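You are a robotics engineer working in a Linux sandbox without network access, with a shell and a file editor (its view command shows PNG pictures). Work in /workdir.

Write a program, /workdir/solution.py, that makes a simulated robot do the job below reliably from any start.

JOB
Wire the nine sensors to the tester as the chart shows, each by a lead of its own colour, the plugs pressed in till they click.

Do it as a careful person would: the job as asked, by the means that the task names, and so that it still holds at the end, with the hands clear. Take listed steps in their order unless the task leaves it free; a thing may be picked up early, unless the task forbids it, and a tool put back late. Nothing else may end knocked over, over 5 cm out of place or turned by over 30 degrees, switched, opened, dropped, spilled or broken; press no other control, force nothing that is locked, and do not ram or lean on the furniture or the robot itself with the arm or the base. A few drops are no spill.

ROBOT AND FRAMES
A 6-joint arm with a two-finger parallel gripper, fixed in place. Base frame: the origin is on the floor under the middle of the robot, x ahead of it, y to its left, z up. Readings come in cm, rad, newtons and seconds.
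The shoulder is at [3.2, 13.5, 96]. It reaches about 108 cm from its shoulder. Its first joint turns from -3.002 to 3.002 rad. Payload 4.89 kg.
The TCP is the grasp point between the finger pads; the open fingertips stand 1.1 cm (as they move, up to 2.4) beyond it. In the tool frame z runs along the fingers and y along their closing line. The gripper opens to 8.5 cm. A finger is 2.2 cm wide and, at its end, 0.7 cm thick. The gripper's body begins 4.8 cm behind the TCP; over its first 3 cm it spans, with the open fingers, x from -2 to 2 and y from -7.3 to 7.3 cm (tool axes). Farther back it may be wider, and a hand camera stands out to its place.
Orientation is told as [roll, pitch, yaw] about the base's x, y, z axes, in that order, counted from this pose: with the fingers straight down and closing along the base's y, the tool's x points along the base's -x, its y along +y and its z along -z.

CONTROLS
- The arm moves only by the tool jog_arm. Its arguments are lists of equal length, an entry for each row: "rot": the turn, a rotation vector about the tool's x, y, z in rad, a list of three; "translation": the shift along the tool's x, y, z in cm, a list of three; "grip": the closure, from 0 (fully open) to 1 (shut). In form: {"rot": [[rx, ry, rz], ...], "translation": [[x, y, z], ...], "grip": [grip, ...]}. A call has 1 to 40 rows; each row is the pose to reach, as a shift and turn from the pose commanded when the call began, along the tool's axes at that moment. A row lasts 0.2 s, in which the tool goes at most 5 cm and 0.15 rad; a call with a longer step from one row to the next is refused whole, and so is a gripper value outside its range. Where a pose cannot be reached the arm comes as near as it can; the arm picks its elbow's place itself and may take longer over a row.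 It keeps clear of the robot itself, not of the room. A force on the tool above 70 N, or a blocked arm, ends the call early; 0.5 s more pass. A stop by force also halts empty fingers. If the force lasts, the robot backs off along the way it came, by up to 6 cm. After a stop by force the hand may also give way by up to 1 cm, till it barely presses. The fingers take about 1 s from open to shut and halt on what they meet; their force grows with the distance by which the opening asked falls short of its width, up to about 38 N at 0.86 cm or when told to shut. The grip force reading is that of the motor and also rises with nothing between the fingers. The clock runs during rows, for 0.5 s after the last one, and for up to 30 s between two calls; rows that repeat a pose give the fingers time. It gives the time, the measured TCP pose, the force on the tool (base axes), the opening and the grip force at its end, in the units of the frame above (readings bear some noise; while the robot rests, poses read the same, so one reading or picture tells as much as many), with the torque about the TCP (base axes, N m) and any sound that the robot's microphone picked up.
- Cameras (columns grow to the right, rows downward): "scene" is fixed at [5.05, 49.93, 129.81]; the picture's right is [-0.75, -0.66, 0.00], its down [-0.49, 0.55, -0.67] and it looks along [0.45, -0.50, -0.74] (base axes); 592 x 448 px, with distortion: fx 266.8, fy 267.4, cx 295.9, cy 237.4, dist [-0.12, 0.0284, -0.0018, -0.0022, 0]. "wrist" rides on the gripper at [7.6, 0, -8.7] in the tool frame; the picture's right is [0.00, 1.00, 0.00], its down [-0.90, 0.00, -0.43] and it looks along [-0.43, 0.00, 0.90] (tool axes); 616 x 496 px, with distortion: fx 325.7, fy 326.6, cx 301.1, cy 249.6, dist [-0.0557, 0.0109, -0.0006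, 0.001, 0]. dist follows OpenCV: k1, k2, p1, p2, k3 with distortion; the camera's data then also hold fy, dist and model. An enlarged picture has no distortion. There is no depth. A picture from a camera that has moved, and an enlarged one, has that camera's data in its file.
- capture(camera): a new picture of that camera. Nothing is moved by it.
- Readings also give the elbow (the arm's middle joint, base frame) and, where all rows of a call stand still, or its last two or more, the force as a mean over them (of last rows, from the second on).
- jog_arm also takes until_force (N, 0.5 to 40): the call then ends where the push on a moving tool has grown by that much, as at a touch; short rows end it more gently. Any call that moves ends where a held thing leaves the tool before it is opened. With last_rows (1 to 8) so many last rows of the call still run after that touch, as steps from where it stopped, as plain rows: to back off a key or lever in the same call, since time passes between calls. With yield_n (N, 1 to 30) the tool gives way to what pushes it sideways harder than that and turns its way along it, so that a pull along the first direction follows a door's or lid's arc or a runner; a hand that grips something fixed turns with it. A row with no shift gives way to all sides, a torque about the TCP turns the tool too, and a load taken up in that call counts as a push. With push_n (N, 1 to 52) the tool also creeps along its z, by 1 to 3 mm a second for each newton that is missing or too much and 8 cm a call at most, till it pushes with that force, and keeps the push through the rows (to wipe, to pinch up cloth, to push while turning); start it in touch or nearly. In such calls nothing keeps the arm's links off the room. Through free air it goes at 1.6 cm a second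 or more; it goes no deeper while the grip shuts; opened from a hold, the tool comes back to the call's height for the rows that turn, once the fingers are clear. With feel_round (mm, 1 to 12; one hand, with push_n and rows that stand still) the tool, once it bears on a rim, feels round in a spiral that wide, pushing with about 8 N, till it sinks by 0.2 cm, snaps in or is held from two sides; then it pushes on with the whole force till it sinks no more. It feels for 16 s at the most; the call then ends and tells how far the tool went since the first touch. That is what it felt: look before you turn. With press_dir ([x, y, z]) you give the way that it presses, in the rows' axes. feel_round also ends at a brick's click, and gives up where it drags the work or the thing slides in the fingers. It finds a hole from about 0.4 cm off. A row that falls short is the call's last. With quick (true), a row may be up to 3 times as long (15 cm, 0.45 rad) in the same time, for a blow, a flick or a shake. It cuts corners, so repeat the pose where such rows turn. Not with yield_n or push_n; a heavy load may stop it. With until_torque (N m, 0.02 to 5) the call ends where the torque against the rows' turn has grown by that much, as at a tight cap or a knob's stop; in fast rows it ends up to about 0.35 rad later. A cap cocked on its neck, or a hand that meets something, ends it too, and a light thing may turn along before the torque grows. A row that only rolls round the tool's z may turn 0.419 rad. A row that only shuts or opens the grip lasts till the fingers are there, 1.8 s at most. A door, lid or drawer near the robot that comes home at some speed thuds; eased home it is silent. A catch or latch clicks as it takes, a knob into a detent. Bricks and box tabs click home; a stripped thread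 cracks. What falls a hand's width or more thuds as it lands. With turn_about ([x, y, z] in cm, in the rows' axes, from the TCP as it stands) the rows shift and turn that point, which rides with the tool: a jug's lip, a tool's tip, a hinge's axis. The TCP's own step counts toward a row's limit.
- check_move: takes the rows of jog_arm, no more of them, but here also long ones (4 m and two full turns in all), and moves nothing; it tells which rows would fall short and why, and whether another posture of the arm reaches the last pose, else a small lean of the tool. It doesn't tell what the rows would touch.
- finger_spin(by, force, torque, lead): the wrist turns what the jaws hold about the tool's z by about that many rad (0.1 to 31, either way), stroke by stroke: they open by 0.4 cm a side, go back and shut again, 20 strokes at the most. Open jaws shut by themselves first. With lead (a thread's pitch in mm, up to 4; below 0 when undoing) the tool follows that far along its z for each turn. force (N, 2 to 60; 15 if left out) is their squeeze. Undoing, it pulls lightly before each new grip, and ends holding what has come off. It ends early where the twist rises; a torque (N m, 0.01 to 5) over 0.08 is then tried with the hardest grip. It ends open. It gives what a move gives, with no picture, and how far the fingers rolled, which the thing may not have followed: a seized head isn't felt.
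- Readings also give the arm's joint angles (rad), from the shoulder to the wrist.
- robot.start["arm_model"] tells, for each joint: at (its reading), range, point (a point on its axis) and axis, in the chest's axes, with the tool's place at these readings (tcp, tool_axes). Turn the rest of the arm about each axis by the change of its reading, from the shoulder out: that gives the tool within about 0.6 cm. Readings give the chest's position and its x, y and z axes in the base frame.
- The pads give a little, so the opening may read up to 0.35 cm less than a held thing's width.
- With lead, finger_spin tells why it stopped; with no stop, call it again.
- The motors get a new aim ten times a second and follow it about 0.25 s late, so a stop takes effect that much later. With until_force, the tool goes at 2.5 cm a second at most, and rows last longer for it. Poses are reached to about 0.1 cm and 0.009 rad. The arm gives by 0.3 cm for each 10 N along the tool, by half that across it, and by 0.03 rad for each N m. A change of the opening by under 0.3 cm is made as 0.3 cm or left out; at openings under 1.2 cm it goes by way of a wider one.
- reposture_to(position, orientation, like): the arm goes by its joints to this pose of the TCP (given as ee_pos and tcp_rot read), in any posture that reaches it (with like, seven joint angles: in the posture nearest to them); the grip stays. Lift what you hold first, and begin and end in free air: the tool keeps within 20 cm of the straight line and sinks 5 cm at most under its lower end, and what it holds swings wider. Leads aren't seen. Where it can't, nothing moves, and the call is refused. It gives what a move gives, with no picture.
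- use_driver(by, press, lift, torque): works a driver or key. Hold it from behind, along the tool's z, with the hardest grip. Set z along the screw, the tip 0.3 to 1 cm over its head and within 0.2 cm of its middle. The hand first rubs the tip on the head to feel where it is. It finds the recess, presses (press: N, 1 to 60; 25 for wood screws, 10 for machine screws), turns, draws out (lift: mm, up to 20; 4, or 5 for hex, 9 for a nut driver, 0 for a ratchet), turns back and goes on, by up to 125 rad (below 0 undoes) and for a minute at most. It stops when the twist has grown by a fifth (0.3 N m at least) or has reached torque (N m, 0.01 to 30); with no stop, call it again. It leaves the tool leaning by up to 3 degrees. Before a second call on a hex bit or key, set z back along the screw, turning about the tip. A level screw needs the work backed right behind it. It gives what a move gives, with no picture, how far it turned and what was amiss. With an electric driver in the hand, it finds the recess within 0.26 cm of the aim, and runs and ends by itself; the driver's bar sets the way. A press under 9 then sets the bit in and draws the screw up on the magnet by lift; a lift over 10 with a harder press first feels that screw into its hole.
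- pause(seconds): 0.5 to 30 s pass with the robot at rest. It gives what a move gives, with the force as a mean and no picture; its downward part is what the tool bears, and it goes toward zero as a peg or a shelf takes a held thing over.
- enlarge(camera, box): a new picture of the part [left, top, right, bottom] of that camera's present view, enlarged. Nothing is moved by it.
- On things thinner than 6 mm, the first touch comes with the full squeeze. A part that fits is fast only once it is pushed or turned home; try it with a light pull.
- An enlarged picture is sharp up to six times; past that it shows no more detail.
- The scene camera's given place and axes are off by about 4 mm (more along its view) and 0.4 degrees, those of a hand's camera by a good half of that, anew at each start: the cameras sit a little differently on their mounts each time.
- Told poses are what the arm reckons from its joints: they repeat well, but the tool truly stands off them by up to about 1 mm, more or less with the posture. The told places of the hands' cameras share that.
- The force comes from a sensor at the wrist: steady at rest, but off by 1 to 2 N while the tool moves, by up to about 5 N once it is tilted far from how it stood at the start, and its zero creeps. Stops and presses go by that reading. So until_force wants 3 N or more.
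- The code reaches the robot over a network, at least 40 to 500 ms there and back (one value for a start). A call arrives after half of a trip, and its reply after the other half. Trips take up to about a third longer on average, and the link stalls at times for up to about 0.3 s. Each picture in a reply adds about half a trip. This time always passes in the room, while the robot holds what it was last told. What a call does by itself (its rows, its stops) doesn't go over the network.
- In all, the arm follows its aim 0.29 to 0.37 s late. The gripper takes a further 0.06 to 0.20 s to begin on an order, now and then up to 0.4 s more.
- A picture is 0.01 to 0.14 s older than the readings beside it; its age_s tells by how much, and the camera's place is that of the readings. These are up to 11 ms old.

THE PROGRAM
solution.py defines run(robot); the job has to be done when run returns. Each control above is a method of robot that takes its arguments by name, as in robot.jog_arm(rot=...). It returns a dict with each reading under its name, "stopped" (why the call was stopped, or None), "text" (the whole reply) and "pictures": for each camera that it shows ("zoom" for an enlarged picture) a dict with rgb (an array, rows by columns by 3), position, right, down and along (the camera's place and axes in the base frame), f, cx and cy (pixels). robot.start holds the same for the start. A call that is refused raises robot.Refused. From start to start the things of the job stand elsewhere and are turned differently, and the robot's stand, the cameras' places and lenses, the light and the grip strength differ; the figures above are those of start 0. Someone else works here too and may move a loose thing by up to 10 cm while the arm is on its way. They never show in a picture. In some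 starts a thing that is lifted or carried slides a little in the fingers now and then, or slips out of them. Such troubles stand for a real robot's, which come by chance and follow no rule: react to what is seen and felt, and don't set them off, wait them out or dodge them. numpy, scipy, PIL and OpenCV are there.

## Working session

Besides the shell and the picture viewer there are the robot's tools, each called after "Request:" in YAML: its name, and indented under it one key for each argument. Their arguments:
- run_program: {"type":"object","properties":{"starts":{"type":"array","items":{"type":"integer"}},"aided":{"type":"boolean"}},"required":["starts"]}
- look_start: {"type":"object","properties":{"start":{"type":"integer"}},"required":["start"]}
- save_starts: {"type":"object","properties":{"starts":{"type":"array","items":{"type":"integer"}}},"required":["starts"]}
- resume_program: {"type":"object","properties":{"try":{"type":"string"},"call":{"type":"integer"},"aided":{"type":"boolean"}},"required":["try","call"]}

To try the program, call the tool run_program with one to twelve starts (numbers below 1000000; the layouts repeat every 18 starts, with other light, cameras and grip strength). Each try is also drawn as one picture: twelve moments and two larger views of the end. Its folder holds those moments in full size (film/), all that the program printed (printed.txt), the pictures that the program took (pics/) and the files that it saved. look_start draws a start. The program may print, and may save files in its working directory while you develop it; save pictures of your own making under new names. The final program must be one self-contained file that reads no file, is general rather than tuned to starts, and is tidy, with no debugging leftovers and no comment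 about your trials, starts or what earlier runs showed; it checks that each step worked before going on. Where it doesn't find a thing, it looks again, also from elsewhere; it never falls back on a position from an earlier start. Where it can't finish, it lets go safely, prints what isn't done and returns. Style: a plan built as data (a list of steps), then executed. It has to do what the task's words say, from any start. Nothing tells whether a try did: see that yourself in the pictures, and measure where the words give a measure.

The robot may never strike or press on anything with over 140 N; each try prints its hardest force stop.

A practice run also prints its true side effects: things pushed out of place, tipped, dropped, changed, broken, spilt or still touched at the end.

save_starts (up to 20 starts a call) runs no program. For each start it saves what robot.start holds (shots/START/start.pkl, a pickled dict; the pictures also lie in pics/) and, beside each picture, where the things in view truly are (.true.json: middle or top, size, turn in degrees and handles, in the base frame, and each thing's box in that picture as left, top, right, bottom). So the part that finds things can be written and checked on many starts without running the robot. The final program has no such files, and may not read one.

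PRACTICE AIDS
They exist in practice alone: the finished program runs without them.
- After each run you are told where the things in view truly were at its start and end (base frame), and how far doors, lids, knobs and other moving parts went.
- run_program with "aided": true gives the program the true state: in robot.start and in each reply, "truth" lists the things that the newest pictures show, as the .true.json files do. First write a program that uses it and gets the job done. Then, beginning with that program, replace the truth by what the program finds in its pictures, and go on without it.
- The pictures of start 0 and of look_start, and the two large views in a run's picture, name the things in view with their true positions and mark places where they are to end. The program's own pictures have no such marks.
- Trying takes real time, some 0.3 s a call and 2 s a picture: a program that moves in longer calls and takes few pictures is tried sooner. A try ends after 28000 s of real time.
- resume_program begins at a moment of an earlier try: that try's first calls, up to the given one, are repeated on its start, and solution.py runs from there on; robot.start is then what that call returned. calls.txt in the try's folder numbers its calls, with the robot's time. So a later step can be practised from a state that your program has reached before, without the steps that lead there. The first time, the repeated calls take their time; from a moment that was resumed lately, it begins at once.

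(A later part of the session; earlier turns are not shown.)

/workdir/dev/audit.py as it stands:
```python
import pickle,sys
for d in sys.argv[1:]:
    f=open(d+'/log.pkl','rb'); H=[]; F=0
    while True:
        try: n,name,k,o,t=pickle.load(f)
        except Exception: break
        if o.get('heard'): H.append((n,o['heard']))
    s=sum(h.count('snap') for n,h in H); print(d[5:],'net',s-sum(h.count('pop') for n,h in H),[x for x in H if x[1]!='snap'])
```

Request:
run_program:
  starts: [223,221,213,217,208,209,211,212,214,215,207,218]
  aided: true

```text
start 223: the program ran to its end; ended at 1634 s after 611 calls; force stops 0; side effects: none; picture: runs/072_start223/film.png
truly, at the start (base frame, cm): red lead middle [58.6, 30.0, 74.3]; red plug middle [58.7, 20.6, 74.7], turned -78.0 degrees; red plug middle [62.6, 21.5, 74.7], turned -42.0 degrees; yellow lead middle [69.7, 37.4, 74.3]; yellow plug middle [66.9, 28.4, 74.7], turned -97.0 degrees; yellow plug middle [70.9, 28.0, 74.7], turned -60.0 degrees; blue lead middle [57.1, -21.3, 74.3]; blue plug middle [59.2, -12.1, 74.7], turned -23.0 degrees; blue plug middle [62.8, -13.7, 74.7], turned 9.0 degrees; red lead middle [82.9, 42.7, 74.3]; red plug middle [77.6, 34.6, 74.7], turned 64.0 degrees; red plug middle [81.8, 33.6, 74.7], turned -137.0 degrees; yellow lead middle [63.6, -6.1, 74.3]; yellow plug middle [63.8, 3.4, 74.7], turned -81.0 degrees; yellow plug middle [67.5, 1.8, 74.7], turned -69.0 degrees; blue lead middle [81.6, -35.1, 74.7]
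truly, at the end (base frame, cm): red lead middle [81.2, 4.4, 88.6]; red plug middle [75.5, -4.0, 82.1], turned -93.0 degrees; red plug middle [86.1, 12.0, 82.5], turned 77.0 degrees; yellow lead middle [80.5, 10.8, 88.7]; yellow plug middle [75.5, 16.1, 82.1], turned -105.0 degrees; yellow plug middle [86.0, 8.0, 82.4], turned 74.0 degrees; blue lead middle [78.7, 2.5, 87.6]; blue plug middle [75.5, 12.0, 82.0], turned -90.0 degrees; blue plug middle [86.0, -4.0, 82.4], turned 116.0 degrees; red lead middle [79.1, 16.1, 87.0]; red plug middle [75.5, 8.1, 82.1], turned -106.0 degrees; red plug middle [86.0, 20.0, 82.4], turned 94.0 degrees; yellow lead middle [80.6, -0.7, 82.6]; yellow plug middle [86.0, 4.0, 82.4], turned -19.0 degrees; yellow plug middle [75.5, -8.1, 82.1], turned 74.0 degrees; blue lead middle [79.4, -6.8, 90.1]

start 221: the program ran to its end; ended at 1337 s after 529 calls; force stops 0; side effects: none; picture: runs/072_start221/film.png
truly, at the start (base frame, cm): red lead middle [18.5, 49.0, 74.3]; red plug middle [25.8, 42.9, 74.7], turned -27.0 degrees; red plug middle [27.6, 46.4, 74.7], turned 5.0 degrees; yellow lead middle [11.2, 60.8, 74.3]; yellow plug middle [18.7, 55.1, 74.7], turned -26.0 degrees; yellow plug middle [20.4, 58.7, 74.7], turned 10.0 degrees; blue lead middle [61.2, 4.9, 74.3]; blue plug middle [57.3, 13.5, 74.7], turned -77.0 degrees; blue plug middle [61.2, 14.3, 74.7], turned 20.0 degrees; red lead middle [20.9, 70.0, 74.3]; red plug middle [27.5, 63.3, 74.7], turned -35.0 degrees; red plug middle [29.7, 66.7, 74.7], turned 2.0 degrees; yellow lead middle [39.6, 30.8, 74.3]; yellow plug middle [32.3, 36.9, 74.7], turned -49.0 degrees; yellow plug middle [35.4, 39.4, 74.7], turned 16.0 degrees;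 blue lead middle [76.5, 19.5, 74.3]
truly, at the end (base frame, cm): red lead middle [51.3, 50.4, 86.0]; red plug middle [48.8, 58.7, 82.4], turned -146.0 degrees; red plug middle [52.7, 40.0, 82.1], turned 150.0 degrees; yellow lead middle [46.4, 52.0, 86.4]; yellow plug middle [38.5, 54.1, 82.1], turned -59.0 degrees; yellow plug middle [51.6, 55.9, 82.4], turned 90.0 degrees; blue lead middle [58.3, 40.2, 86.3]; blue plug middle [62.9, 44.6, 82.4], turned 50.0 degrees; blue plug middle [58.3, 34.3, 82.0], turned 120.0 degrees; red lead middle [38.0, 61.7, 88.2]; red plug middle [35.7, 56.9, 82.0], turned -44.0 degrees; red plug middle [46.0, 61.5, 82.4], turned 99.0 degrees; yellow lead middle [54.3, 43.9, 85.3]; yellow plug middle [47.0, 45.6, 82.1], turned -30.0 degrees; yellow plug middle [57.3, 50.2, 82.4], turned -170.0 degrees; blue lead middle [50.6, 46.6, 87.1]

start 213: the program ran to its end; ended at 1692 s after 610 calls; force stops 0; side effects: none; picture: runs/072_start213/film.png
truly, at the start (base frame, cm): red lead middle [63.1, 21.5, 74.3]; red plug middle [65.6, 12.4, 74.7], turned 106.0 degrees; red plug middle [69.1, 14.2, 74.7], turned 127.0 degrees; yellow lead middle [62.2, 29.1, 74.4]; yellow plug middle [64.1, 19.8, 74.7], turned -67.0 degrees; yellow plug middle [67.7, 21.5, 74.7], turned 28.0 degrees; blue lead middle [72.0, -26.1, 74.5]; blue plug middle [66.1, -19.0, 74.7], turned 133.0 degrees; blue plug middle [69.5, -17.0, 74.7], turned 179.0 degrees; red lead middle [85.8, 33.5, 74.3]; red plug middle [80.0, 26.0, 74.7], turned -117.0 degrees; red plug middle [83.6, 24.3, 74.7], turned -81.0 degrees; yellow lead middle [68.7, -12.9, 74.3]; yellow plug middle [70.9, -5.3, 74.7], turned -155.0 degrees; yellow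 plug middle [74.8, -5.6, 74.7], turned 7.0 degrees; blue lead middle [84.0, -36.5, 74.3]
truly, at the end (base frame, cm): red lead middle [83.7, 0.4, 86.9]; red plug middle [80.5, -9.1, 82.1], turned -91.0 degrees; red plug middle [91.0, 7.0, 82.4], turned 86.0 degrees; yellow lead middle [85.0, 4.9, 86.5]; yellow plug middle [91.0, 3.0, 82.5], turned -178.0 degrees; yellow plug middle [80.5, 11.0, 82.0], turned 103.0 degrees; blue lead middle [88.2, -1.0, 83.7]; blue plug middle [91.0, -9.0, 82.4], turned 168.0 degrees; blue plug middle [80.5, 6.9, 82.1], turned 76.0 degrees; red lead middle [85.1, 15.9, 88.2]; red plug middle [80.5, 14.9, 82.1], turned -97.0 degrees; red plug middle [91.0, 11.0, 82.4], turned 91.0 degrees; yellow lead middle [87.6, -5.7, 83.2]; yellow plug middle [80.5, -1.0, 82.1], turned -74.0 degrees; yellow plug middle [91.0, -5.0, 82.5], turned -95.0 degrees; blue lead middle [84.9, -10.7, 87.1]

start 217: the program ran to its end; ended at 1736 s after 655 calls; force stops 0; side effects: none; picture: runs/072_start217/film.png
truly, at the start (base frame, cm): red lead middle [67.2, 36.8, 74.3]; red plug middle [62.7, 28.4, 74.7], turned -119.0 degrees; red plug middle [66.5, 27.3, 74.7], turned -55.0 degrees; yellow lead middle [57.8, 30.8, 74.3]; yellow plug middle [57.2, 21.4, 74.7], turned -94.0 degrees; yellow plug middle [61.2, 22.0, 74.7], turned -30.0 degrees; blue lead middle [59.3, -28.1, 74.3]; blue plug middle [56.2, -19.5, 74.7], turned -135.0 degrees; blue plug middle [60.1, -18.4, 74.7], turned 81.0 degrees; red lead middle [73.4, 36.6, 74.3]; red plug middle [70.5, 27.7, 74.7], turned -129.0 degrees; red plug middle [74.4, 27.2, 74.7], turned 66.0 degrees; yellow lead middle [60.1, -10.8, 74.3]; yellow plug middle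 [58.0, -1.8, 74.7], turned -115.0 degrees; yellow plug middle [62.0, -1.4, 74.7], turned -89.0 degrees; blue lead middle [76.4, -39.4, 74.3]
truly, at the end (base frame, cm): red lead middle [73.1, 1.0, 86.6]; red plug middle [70.5, -9.0, 82.0], turned -91.0 degrees; red plug middle [81.0, 7.0, 82.4], turned 57.0 degrees; yellow lead middle [77.1, 1.0, 84.4]; yellow plug middle [70.5, -1.0, 82.0], turned -106.0 degrees; yellow plug middle [81.0, -5.0, 82.4], turned 45.0 degrees; blue lead middle [74.2, -2.3, 87.1]; blue plug middle [70.5, 7.0, 82.0], turned -88.0 degrees; blue plug middle [81.0, -9.0, 82.4], turned 102.0 degrees; red lead middle [75.0, 9.6, 88.4]; red plug middle [70.5, 15.0, 82.0], turned -89.0 degrees; red plug middle [81.0, 11.0, 82.4], turned 152.0 degrees; yellow lead middle [78.0, -8.1, 84.2]; yellow plug middle [81.0, -1.0, 82.4], turned 48.0 degrees; yellow plug middle [70.5, -13.0, 82.1], turned 75.0 degrees; blue lead middle [76.7, -17.0, 88.3]

start 208: the program ran to its end; ended at 1566 s after 638 calls; force stops 0; side effects: none; picture: runs/072_start208/film.png
truly, at the start (base frame, cm): red lead middle [60.9, 19.4, 74.3]; red plug middle [61.0, 9.9, 74.7], turned -79.0 degrees; red plug middle [64.9, 10.8, 74.7], turned -42.0 degrees; yellow lead middle [54.6, 22.1, 74.3]; yellow plug middle [53.3, 12.7, 74.7], turned -87.0 degrees; yellow plug middle [57.3, 13.0, 74.7], turned -51.0 degrees; blue lead middle [57.9, -30.3, 74.5]; blue plug middle [59.2, -20.8, 74.7], turned 141.0 degrees; blue plug middle [62.8, -22.5, 74.7], turned -27.0 degrees; red lead middle [75.7, 29.5, 74.3]; red plug middle [69.9, 22.0, 74.7], turned -117.0 degrees; red plug middle [73.5, 20.3, 74.7], turned -81.0 degrees; yellow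 lead middle [56.6, -19.4, 74.5]; yellow plug middle [55.8, -13.9, 74.7], turned 60.0 degrees; yellow plug middle [59.8, -13.7, 74.7], turned -22.0 degrees; blue lead middle [74.1, -41.6, 74.3]
truly, at the end (base frame, cm): red lead middle [73.5, -4.0, 87.1]; red plug middle [70.5, -14.0, 82.0], turned -91.0 degrees; red plug middle [81.0, 2.0, 82.4], turned 55.0 degrees; yellow lead middle [76.2, -12.6, 89.0]; yellow plug middle [70.5, -18.0, 82.0], turned -105.0 degrees; yellow plug middle [81.0, -6.0, 82.4], turned 48.0 degrees; blue lead middle [76.8, -5.5, 87.3]; blue plug middle [70.5, 2.0, 82.0], turned -76.0 degrees; blue plug middle [81.0, -14.0, 82.4], turned -72.0 degrees; red lead middle [75.5, 11.5, 88.4]; red plug middle [70.5, 9.9, 82.0], turned -89.0 degrees; red plug middle [81.0, 6.0, 82.4], turned 62.0 degrees; yellow lead middle [77.7, -7.4, 83.6]; yellow plug middle [70.5, -6.0, 82.0], turned 141.0 degrees; yellow plug middle [81.0, -10.0, 82.4], turned 122.0 degrees; blue lead middle [75.5, -22.7, 89.4]

start 209: the program ran to its end; ended at 1717 s after 667 calls; force stops 0; side effects: none; picture: runs/072_start209/film.png
truly, at the start (base frame, cm): red lead middle [65.0, 24.3, 74.4]; red plug middle [65.9, 14.9, 74.7], turned -153.0 degrees; red plug middle [69.5, 16.6, 74.7], turned -71.0 degrees; yellow lead middle [65.7, 32.6, 74.3]; yellow plug middle [66.9, 23.2, 74.7], turned 114.0 degrees; yellow plug middle [70.7, 24.6, 74.7], turned -24.0 degrees; blue lead middle [67.8, -40.8, 74.5]; blue plug middle [64.5, -31.9, 74.7], turned -90.0 degrees; blue plug middle [68.0, -31.3, 74.7], turned -79.0 degrees; red lead middle [74.0, 32.4, 74.3]; red plug middle [76.0, 23.2, 74.7], turned -67.0 degrees; red plug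 middle [79.6, 24.9, 74.7], turned -31.0 degrees; yellow lead middle [75.0, -11.3, 74.3]; yellow plug middle [69.9, -3.8, 74.7], turned -101.0 degrees; yellow plug middle [73.3, -1.7, 74.7], turned 94.0 degrees; blue lead middle [82.3, -40.9, 74.3]
truly, at the end (base frame, cm): red lead middle [85.8, -0.5, 90.1]; red plug middle [80.5, -8.9, 82.1], turned -103.0 degrees; red plug middle [90.9, 7.0, 82.5], turned -3.0 degrees; yellow lead middle [86.1, -5.3, 85.9]; yellow plug middle [80.5, -13.0, 82.0], turned -106.0 degrees; yellow plug middle [91.0, -1.0, 82.5], turned -179.0 degrees; blue lead middle [86.6, -12.4, 83.4]; blue plug middle [80.5, -17.0, 82.1], turned 164.0 degrees; blue plug middle [90.9, -13.0, 82.5], turned -84.0 degrees; red lead middle [86.4, 14.0, 91.0]; red plug middle [80.6, 15.0, 82.1], turned -93.0 degrees; red plug middle [91.0, 11.0, 82.5], turned 90.0 degrees; yellow lead middle [83.8, 4.3, 83.6]; yellow plug middle [80.5, 11.1, 82.1], turned -72.0 degrees; yellow plug middle [91.0, 3.0, 82.4], turned 73.0 degrees; blue lead middle [83.4, -2.7, 87.4]

start 211: the program ran to its end; ended at 1737 s after 672 calls; force stops 0; side effects: none; picture: runs/072_start211/film.png
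truly, at the start (base frame, cm): red lead middle [65.1, 8.1, 74.3]; red plug middle [59.5, 0.2, 74.7], turned 57.0 degrees; red plug middle [63.4, -0.6, 74.7], turned -132.0 degrees; yellow lead middle [59.9, 21.9, 74.3]; yellow plug middle [62.1, 12.7, 74.7], turned -65.0 degrees; yellow plug middle [65.7, 14.5, 74.7], turned 22.0 degrees; blue lead middle [65.6, -39.9, 74.3]; red lead middle [78.6, 18.2, 74.3]; red plug middle [78.1, 8.8, 74.7], turned -82.0 degrees; red plug middle [82.1, 9.5, 74.7], turned -46.0 degrees; yellow lead middle [66.5, -28.4, 74.3]; yellow plug middle [61.6, -20.3, 74.7], turned -52.0 degrees; yellow plug middle [65.4, -19.0, 74.7], turned 24.0 degrees; blue lead middle [78.7, -53.7, 74.3]; red lead middle [89.7, 22.7, 74.3]; red plug middle [86.1, 13.9, 74.7], turned -102.0 degrees
truly, at the end (base frame, cm): red lead middle [83.9, -18.3, 84.9]; red plug middle [75.5, -24.0, 82.0], turned -105.0 degrees; red plug middle [86.0, -8.1, 82.5], turned -124.0 degrees; yellow lead middle [81.7, -21.3, 85.5]; yellow plug middle [75.5, -16.0, 82.0], turned -105.0 degrees; yellow plug middle [86.0, -20.0, 82.5], turned -171.0 degrees; blue lead middle [83.1, -15.0, 87.5]; blue plug middle [86.0, -24.0, 82.4], turned 85.0 degrees; blue plug middle [75.5, -8.0, 82.0], turned -1.0 degrees; red lead middle [80.0, -3.5, 86.3]; red plug middle [86.0, -4.0, 82.5], turned 174.0 degrees; red plug middle [75.5, 0.0, 82.0], turned 105.0 degrees; yellow lead middle [79.3, -11.7, 85.6]; yellow plug middle [75.5, -4.0, 82.0], turned -75.0 degrees; yellow plug middle [86.0, -12.0, 82.4], turned 114.0 degrees; blue lead middle [81.7, -33.4, 85.0]

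start 212: the program ran to its end; ended at 1462 s after 587 calls; force stops 0; side effects: none; picture: runs/072_start212/film.png
truly, at the start (base frame, cm): red lead middle [53.4, 19.0, 74.3]; red plug middle [48.9, 10.5, 74.7], turned 73.0 degrees; red plug middle [52.8, 9.8, 74.7], turned 6.0 degrees; yellow lead middle [48.0, 33.6, 74.3]; yellow plug middle [48.2, 24.2, 74.7], turned -78.0 degrees; yellow plug middle [52.1, 25.1, 74.7], turned -109.0 degrees; blue lead middle [51.7, -41.6, 74.3]; blue plug middle [49.4, -32.4, 74.7], turned -58.0 degrees; blue plug middle [53.4, -32.3, 74.7], turned 12.0 degrees; red lead middle [72.9, 30.8, 74.5]; red plug middle [66.0, 24.5, 74.7], turned -46.0 degrees; red plug middle [69.4, 21.8, 74.7], turned -17.0 degrees; yellow lead middle [55.8, -7.4, 74.3]; yellow plug middle [55.0, 2.1, 74.7], turned -94.0 degrees; yellow plug middle [58.9, 1.6, 74.7], turned -29.0 degrees; blue lead middle [70.4, -41.1, 74.3]
truly, at the end (base frame, cm): red lead middle [73.0, -6.0, 83.9]; red plug middle [65.6, -13.9, 82.1], turned -106.0 degrees; red plug middle [76.0, 2.0, 82.4], turned -125.0 degrees; yellow lead middle [69.8, -10.7, 87.5]; yellow plug middle [76.0, -10.0, 82.4], turned -43.0 degrees; yellow plug middle [65.5, -6.0, 82.0], turned 91.0 degrees; blue lead middle [68.2, -7.7, 87.4]; blue plug middle [65.5, 2.0, 82.0], turned -90.0 degrees; blue plug middle [76.0, -14.0, 82.4], turned 124.0 degrees; red lead middle [68.2, 6.9, 87.0]; red plug middle [65.5, -1.9, 82.1], turned -105.0 degrees; red plug middle [76.0, 10.0, 82.4], turned 49.0 degrees; yellow lead middle [69.3, -1.2, 84.5]; yellow plug middle [65.5, 6.0, 82.0], turned -75.0 degrees; yellow plug middle [76.0, -2.0, 82.4], turned 145.0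 degrees; blue lead middle [70.7, -23.7, 88.8]

start 214: the program ran to its end; ended at 1324 s after 529 calls; force stops 0; side effects: none; picture: runs/072_start214/film.png
truly, at the start (base frame, cm): red lead middle [56.3, 18.8, 74.8]; red plug middle [49.4, 12.0, 74.7], turned 57.0 degrees; red plug middle [53.2, 10.7, 74.7], turned 152.0 degrees; yellow lead middle [49.0, 30.3, 74.3]; yellow plug middle [51.5, 21.2, 74.7], turned -93.0 degrees; yellow plug middle [55.1, 23.1, 74.7], turned 118.0 degrees; blue lead middle [54.2, -35.1, 74.3]; blue plug middle [52.1, -25.8, 74.7], turned -86.0 degrees; blue plug middle [56.1, -25.8, 74.7], turned -21.0 degrees; red lead middle [57.3, 25.9, 74.3]; red plug middle [61.0, 17.2, 74.7], turned 105.0 degrees; red plug middle [64.3, 19.5, 74.7], turned 6.0 degrees; yellow lead middle [52.5, -5.4, 74.3]; yellow plug middle [50.6, 3.8, 74.7], turned -88.0 degrees; yellow plug middle [54.6, 3.8, 74.7], turned -23.0 degrees; blue lead middle [71.0, -40.3, 74.3]
truly, at the end (base frame, cm): red lead middle [73.4, -7.1, 84.4]; red plug middle [65.5, -14.0, 82.1], turned -104.0 degrees; red plug middle [76.0, 2.0, 82.4], turned -123.0 degrees; yellow lead middle [67.8, -10.1, 84.7]; yellow plug middle [65.5, -18.0, 82.0], turned -105.0 degrees; yellow plug middle [76.0, -6.0, 82.4], turned 4.0 degrees; blue lead middle [68.3, -7.7, 87.5]; blue plug middle [65.5, 2.0, 82.1], turned -90.0 degrees; blue plug middle [76.0, -14.0, 82.4], turned 123.0 degrees; red lead middle [70.8, 6.7, 86.3]; red plug middle [76.0, 6.0, 82.4], turned 175.0 degrees; red plug middle [65.5, 10.0, 82.0], turned 106.0 degrees; yellow lead middle [69.4, -1.5, 84.1]; yellow plug middle [65.5, 6.1, 82.1], turned -75.0 degrees;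 yellow plug middle [76.0, -2.0, 82.4], turned 144.0 degrees; blue lead middle [70.5, -23.3, 89.2]

start 215: the program ran to its end; ended at 1587 s after 541 calls; force stops 0; side effects: none; picture: runs/072_start215/film.png
truly, at the start (base frame, cm): red lead middle [69.5, 35.5, 74.5]; red plug middle [63.7, 28.1, 74.7], turned -39.0 degrees; red plug middle [67.3, 26.2, 74.7], turned 27.0 degrees; yellow lead middle [52.2, 37.1, 74.3]; yellow plug middle [54.3, 27.9, 74.7], turned -97.0 degrees; yellow plug middle [57.9, 29.5, 74.7], turned -55.0 degrees; blue lead middle [57.9, -22.6, 74.4]; blue plug middle [58.7, -13.2, 74.7], turned -168.0 degrees; blue plug middle [62.6, -14.2, 74.7], turned 172.0 degrees; red lead middle [70.7, 40.6, 75.7]; red plug middle [71.2, 31.2, 74.9], turned -173.0 degrees; red plug middle [73.4, 32.1, 74.9], turned -163.0 degrees; yellow lead middle [59.6, -5.6, 74.3]; yellow plug middle [55.1, 2.7, 74.7], turned 90.0 degrees; yellow plug middle [59.0, 3.8, 74.7], turned -83.0 degrees; blue lead middle [74.2, -34.0, 74.3]
truly, at the end (base frame, cm): red lead middle [73.2, 5.7, 87.3]; red plug middle [70.5, -4.0, 82.0], turned -90.0 degrees; red plug middle [81.0, 12.0, 82.4], turned 64.0 degrees; yellow lead middle [75.0, 9.9, 86.5]; yellow plug middle [81.0, 8.0, 82.4], turned 174.0 degrees; yellow plug middle [70.5, 16.0, 82.0], turned 105.0 degrees; blue lead middle [73.5, 2.2, 86.9]; blue plug middle [70.5, 11.9, 82.0], turned -75.0 degrees; blue plug middle [81.0, -4.0, 82.4], turned 124.0 degrees; red lead middle [74.7, 16.4, 86.6]; red plug middle [81.0, 16.0, 82.4], turned 174.0 degrees; red plug middle [70.5, 20.0, 82.0], turned 105.0 degrees; yellow lead middle [76.9, 5.9, 84.2]; yellow plug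 middle [81.0, 0.0, 82.4], turned -127.0 degrees; yellow plug middle [70.5, 3.9, 82.0], turned 75.0 degrees; blue lead middle [75.7, -13.6, 88.6]

start 207: the program ran to its end; ended at 1495 s after 569 calls; force stops 0; side effects: none; picture: runs/072_start207/film.png
truly, at the start (base frame, cm): red lead middle [63.5, 19.4, 74.3]; red plug middle [62.9, 9.8, 74.7], turned 69.0 degrees; red plug middle [66.3, 11.9, 74.7], turned -119.0 degrees; yellow lead middle [60.6, 34.3, 74.3]; yellow plug middle [57.9, 25.2, 74.7], turned -107.0 degrees; yellow plug middle [61.9, 24.9, 74.7], turned 174.0 degrees; blue lead middle [67.7, -29.3, 74.6]; blue plug middle [63.4, -22.2, 74.7], turned -117.0 degrees; blue plug middle [67.2, -21.0, 74.7], turned -31.0 degrees; red lead middle [78.0, 34.4, 74.3]; red plug middle [78.0, 25.0, 74.7], turned -79.0 degrees; red plug middle [81.9, 25.8, 74.7], turned -43.0 degrees; yellow lead middle [66.4, -18.3, 75.0]; yellow plug middle [62.5, -14.3, 74.7], turned 179.0 degrees; yellow plug middle [66.4, -13.6, 74.7], turned -145.0 degrees; blue lead middle [76.8, -44.1, 74.3]
truly, at the end (base frame, cm): red lead middle [83.7, -7.3, 85.5]; red plug middle [75.5, -14.0, 82.1], turned -105.0 degrees; red plug middle [86.0, 1.9, 82.5], turned 155.0 degrees; yellow lead middle [79.6, -10.1, 85.4]; yellow plug middle [75.5, -18.0, 82.0], turned -106.0 degrees; yellow plug middle [86.0, -6.0, 82.5], turned -178.0 degrees; blue lead middle [77.9, -7.8, 86.3]; blue plug middle [75.5, 2.0, 82.1], turned -89.0 degrees; blue plug middle [86.0, -14.0, 82.5], turned 102.0 degrees; red lead middle [79.5, 10.9, 87.0]; red plug middle [75.5, 9.9, 82.0], turned -89.0 degrees; red plug middle [86.0, 6.0, 82.4], turned 76.0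 degrees; yellow lead middle [82.3, 4.9, 85.1]; yellow plug middle [75.5, 6.0, 82.0], turned -76.0 degrees; yellow plug middle [86.0, -2.0, 82.4], turned -59.0 degrees; blue lead middle [79.7, -18.7, 90.5]

start 218: the program ran to its end; ended at 1500 s after 592 calls; force stops 0; side effects: none; picture: runs/072_start218/film.png
truly, at the start (base frame, cm): red lead middle [59.9, 26.1, 74.5]; red plug middle [59.0, 16.2, 74.7], turned 164.0 degrees; red plug middle [62.3, 17.7, 74.7], turned -98.0 degrees; yellow lead middle [50.6, 15.0, 74.3]; yellow plug middle [49.2, 5.7, 74.7], turned -88.0 degrees; yellow plug middle [53.2, 5.9, 74.7], turned -52.0 degrees; blue lead middle [49.7, -37.7, 74.3]; blue plug middle [48.4, -28.3, 74.7], turned -91.0 degrees; blue plug middle [52.4, -28.5, 74.7], turned -26.0 degrees; red lead middle [63.7, 24.9, 75.7]; red plug middle [67.5, 16.3, 74.7], turned -155.0 degrees; red plug middle [68.9, 17.5, 74.9], turned -142.0 degrees; yellow lead middle [51.2, -15.5, 74.3]; yellow plug middle [50.3, -6.1, 74.7], turned -93.0 degrees; yellow plug middle [54.2, -6.6, 74.7], turned -28.0 degrees; blue lead middle [68.1, -46.0, 74.4]
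truly, at the end (base frame, cm): red lead middle [68.3, -9.5, 87.3]; red plug middle [65.5, -19.0, 82.1], turned -91.0 degrees; red plug middle [76.0, -3.0, 82.4], turned 57.0 degrees; yellow lead middle [72.1, -8.9, 84.1]; yellow plug middle [65.5, -11.1, 82.0], turned -105.0 degrees; yellow plug middle [76.0, -15.0, 82.4], turned -134.0 degrees; blue lead middle [68.6, -12.8, 86.8]; blue plug middle [65.5, -3.1, 82.0], turned -74.0 degrees; blue plug middle [76.0, -19.0, 82.4], turned 117.0 degrees; red lead middle [69.5, 0.6, 84.4]; red plug middle [65.5, -7.1, 82.0], turned -180.0 degrees; red plug middle [76.0, 5.0, 82.4], turned 139.0 degrees; yellow lead middle [69.3, -15.3, 87.0]; yellow plug middle [76.0, -11.0, 82.4], turned -132.0 degrees; yellow plug middle [65.5, -23.0, 82.0], turned 74.0 degrees; blue lead middle [73.0, -19.4, 87.3]
```

```bash
cd /workdir && ls runs | tail -20
```

```text
064_start201
065_start223
066_start223
067_start223
068_start223
069_start223
070_start223
071_start223
072_start207
072_start208
072_start209
072_start211
072_start212
072_start213
072_start214
072_start215
072_start217
072_start218
072_start221
072_start223
```

```bash
cd /workdir && python3 dev/audit.py runs/072_* 2>&1 | tail -80
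```

```text
072_start207 net 18 []
072_start208 net 18 [(73, 'pop')]
072_start209 net 18 []
072_start211 net 18 [(146, 'pop')]
072_start212 net 18 []
072_start213 net 18 []
072_start214 net 18 []
072_start215 net 18 []
072_start217 net 18 [(617, 'pop')]
072_start218 net 18 []
072_start221 net 18 []
072_start223 net 18 [(305, 'pop'), (481, 'thud')]
```

```bash
cd /workdir && ls runs/072_start223; for d in runs/072_*; do echo "== $d"; cat $d/printed.txt | tail -5; grep -E "RISES|MEND|SHAKE|Error|Trace|CROSS" $d/say.txt | cut -c1-220; done
```

```text
calls.txt
film
film.png
log.pkl
pics
printed.txt
say.txt
solution.py
== runs/072_start207
  30    84   156   SHAKE None None
  33    90   169   SHAKE None None
 567  1476  2489 RISES
== runs/072_start208
  30    74   151   SHAKE None None
  33    79   161   SHAKE None None
 133   334   493   SHAKE None None
 136   339   503   SHAKE None None
 636  1543  2380 RISES
== runs/072_start209
  83   224   350   SHAKE None None
  86   230   359   SHAKE None None
 381   992  1578   SHAKE None None
 384   998  1589   SHAKE None None
 665  1699  2880 RISES s3:0.12
== runs/072_start211
 663  1689  2710 RISES t7:inf
== runs/072_start212
 241   575   917   SHAKE None None
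 244   580   926   SHAKE None None
 578  1421  2355 RISES t5:inf
== runs/072_start213
  30    85   169   SHAKE None None
  33    91   179   SHAKE None None
 363  1016  1539   SHAKE None None
 366  1021  1549   SHAKE None None
 608  1671  2669 RISES t5:0.10
== runs/072_start214
  83   207   334   SHAKE None None
  86   212   343   SHAKE None None
 527  1306  2166 RISES
== runs/072_start215
  83   245   352   SHAKE None None
  86   251   362   SHAKE None None
 360  1058  1552   SHAKE None None
 363  1064  1565   SHAKE None None
 539  1562  2428 RISES
== runs/072_start217
 582  1547  2428 RISES t7:0.20
 585  1578  2459 MEND ('tester', 6) False 1.44
 613  1628  2538 RISES t7:0.22
 616  1654  2564 MEND ('tester', 6) True 1.4
 653  1715  2713 RISES
== runs/072_start218
 590  1483  2333 RISES
== runs/072_start221
 527  1321  2131 RISES
== runs/072_start223
 364   981  1480   SHAKE None None
 367   986  1491   SHAKE None None
 481  1313  2105   SHAKE None thud
 484  1318  2116   SHAKE None None
 609  1618  2656 RISES t9:0.10
```

```bash
cd /workdir && wc -l src/* && cat dev/final.py && cat dev/build.sh
```

```text
    80 src/a_head.py
   112 src/b_view.py
   122 src/c_rack.py
    65 src/d_chart.py
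   325 src/e_plugs.py
   146 src/f_arm.py
   210 src/g_cell.py
   285 src/h_choose.py
   705 src/i_job.py
    22 src/j_run.py
  2072 total
import glob,re
s=''.join(open(f).read() for f in sorted(glob.glob('/workdir/src/*.py')))
s=''.join(l for l in s.splitlines(True) if not re.match(r'\s*(say|snap|say_mate)\(',l))
s=re.sub(r'\n{4,}','\n\n\n',s).rstrip()+'\n'
open('/workdir/solution.py','w').write(s)
cd /workdir; cat src/*.py dev/log.py dev/say.py dev/${1:-tail}.py > solution.py; python3 dev/lint.py
```

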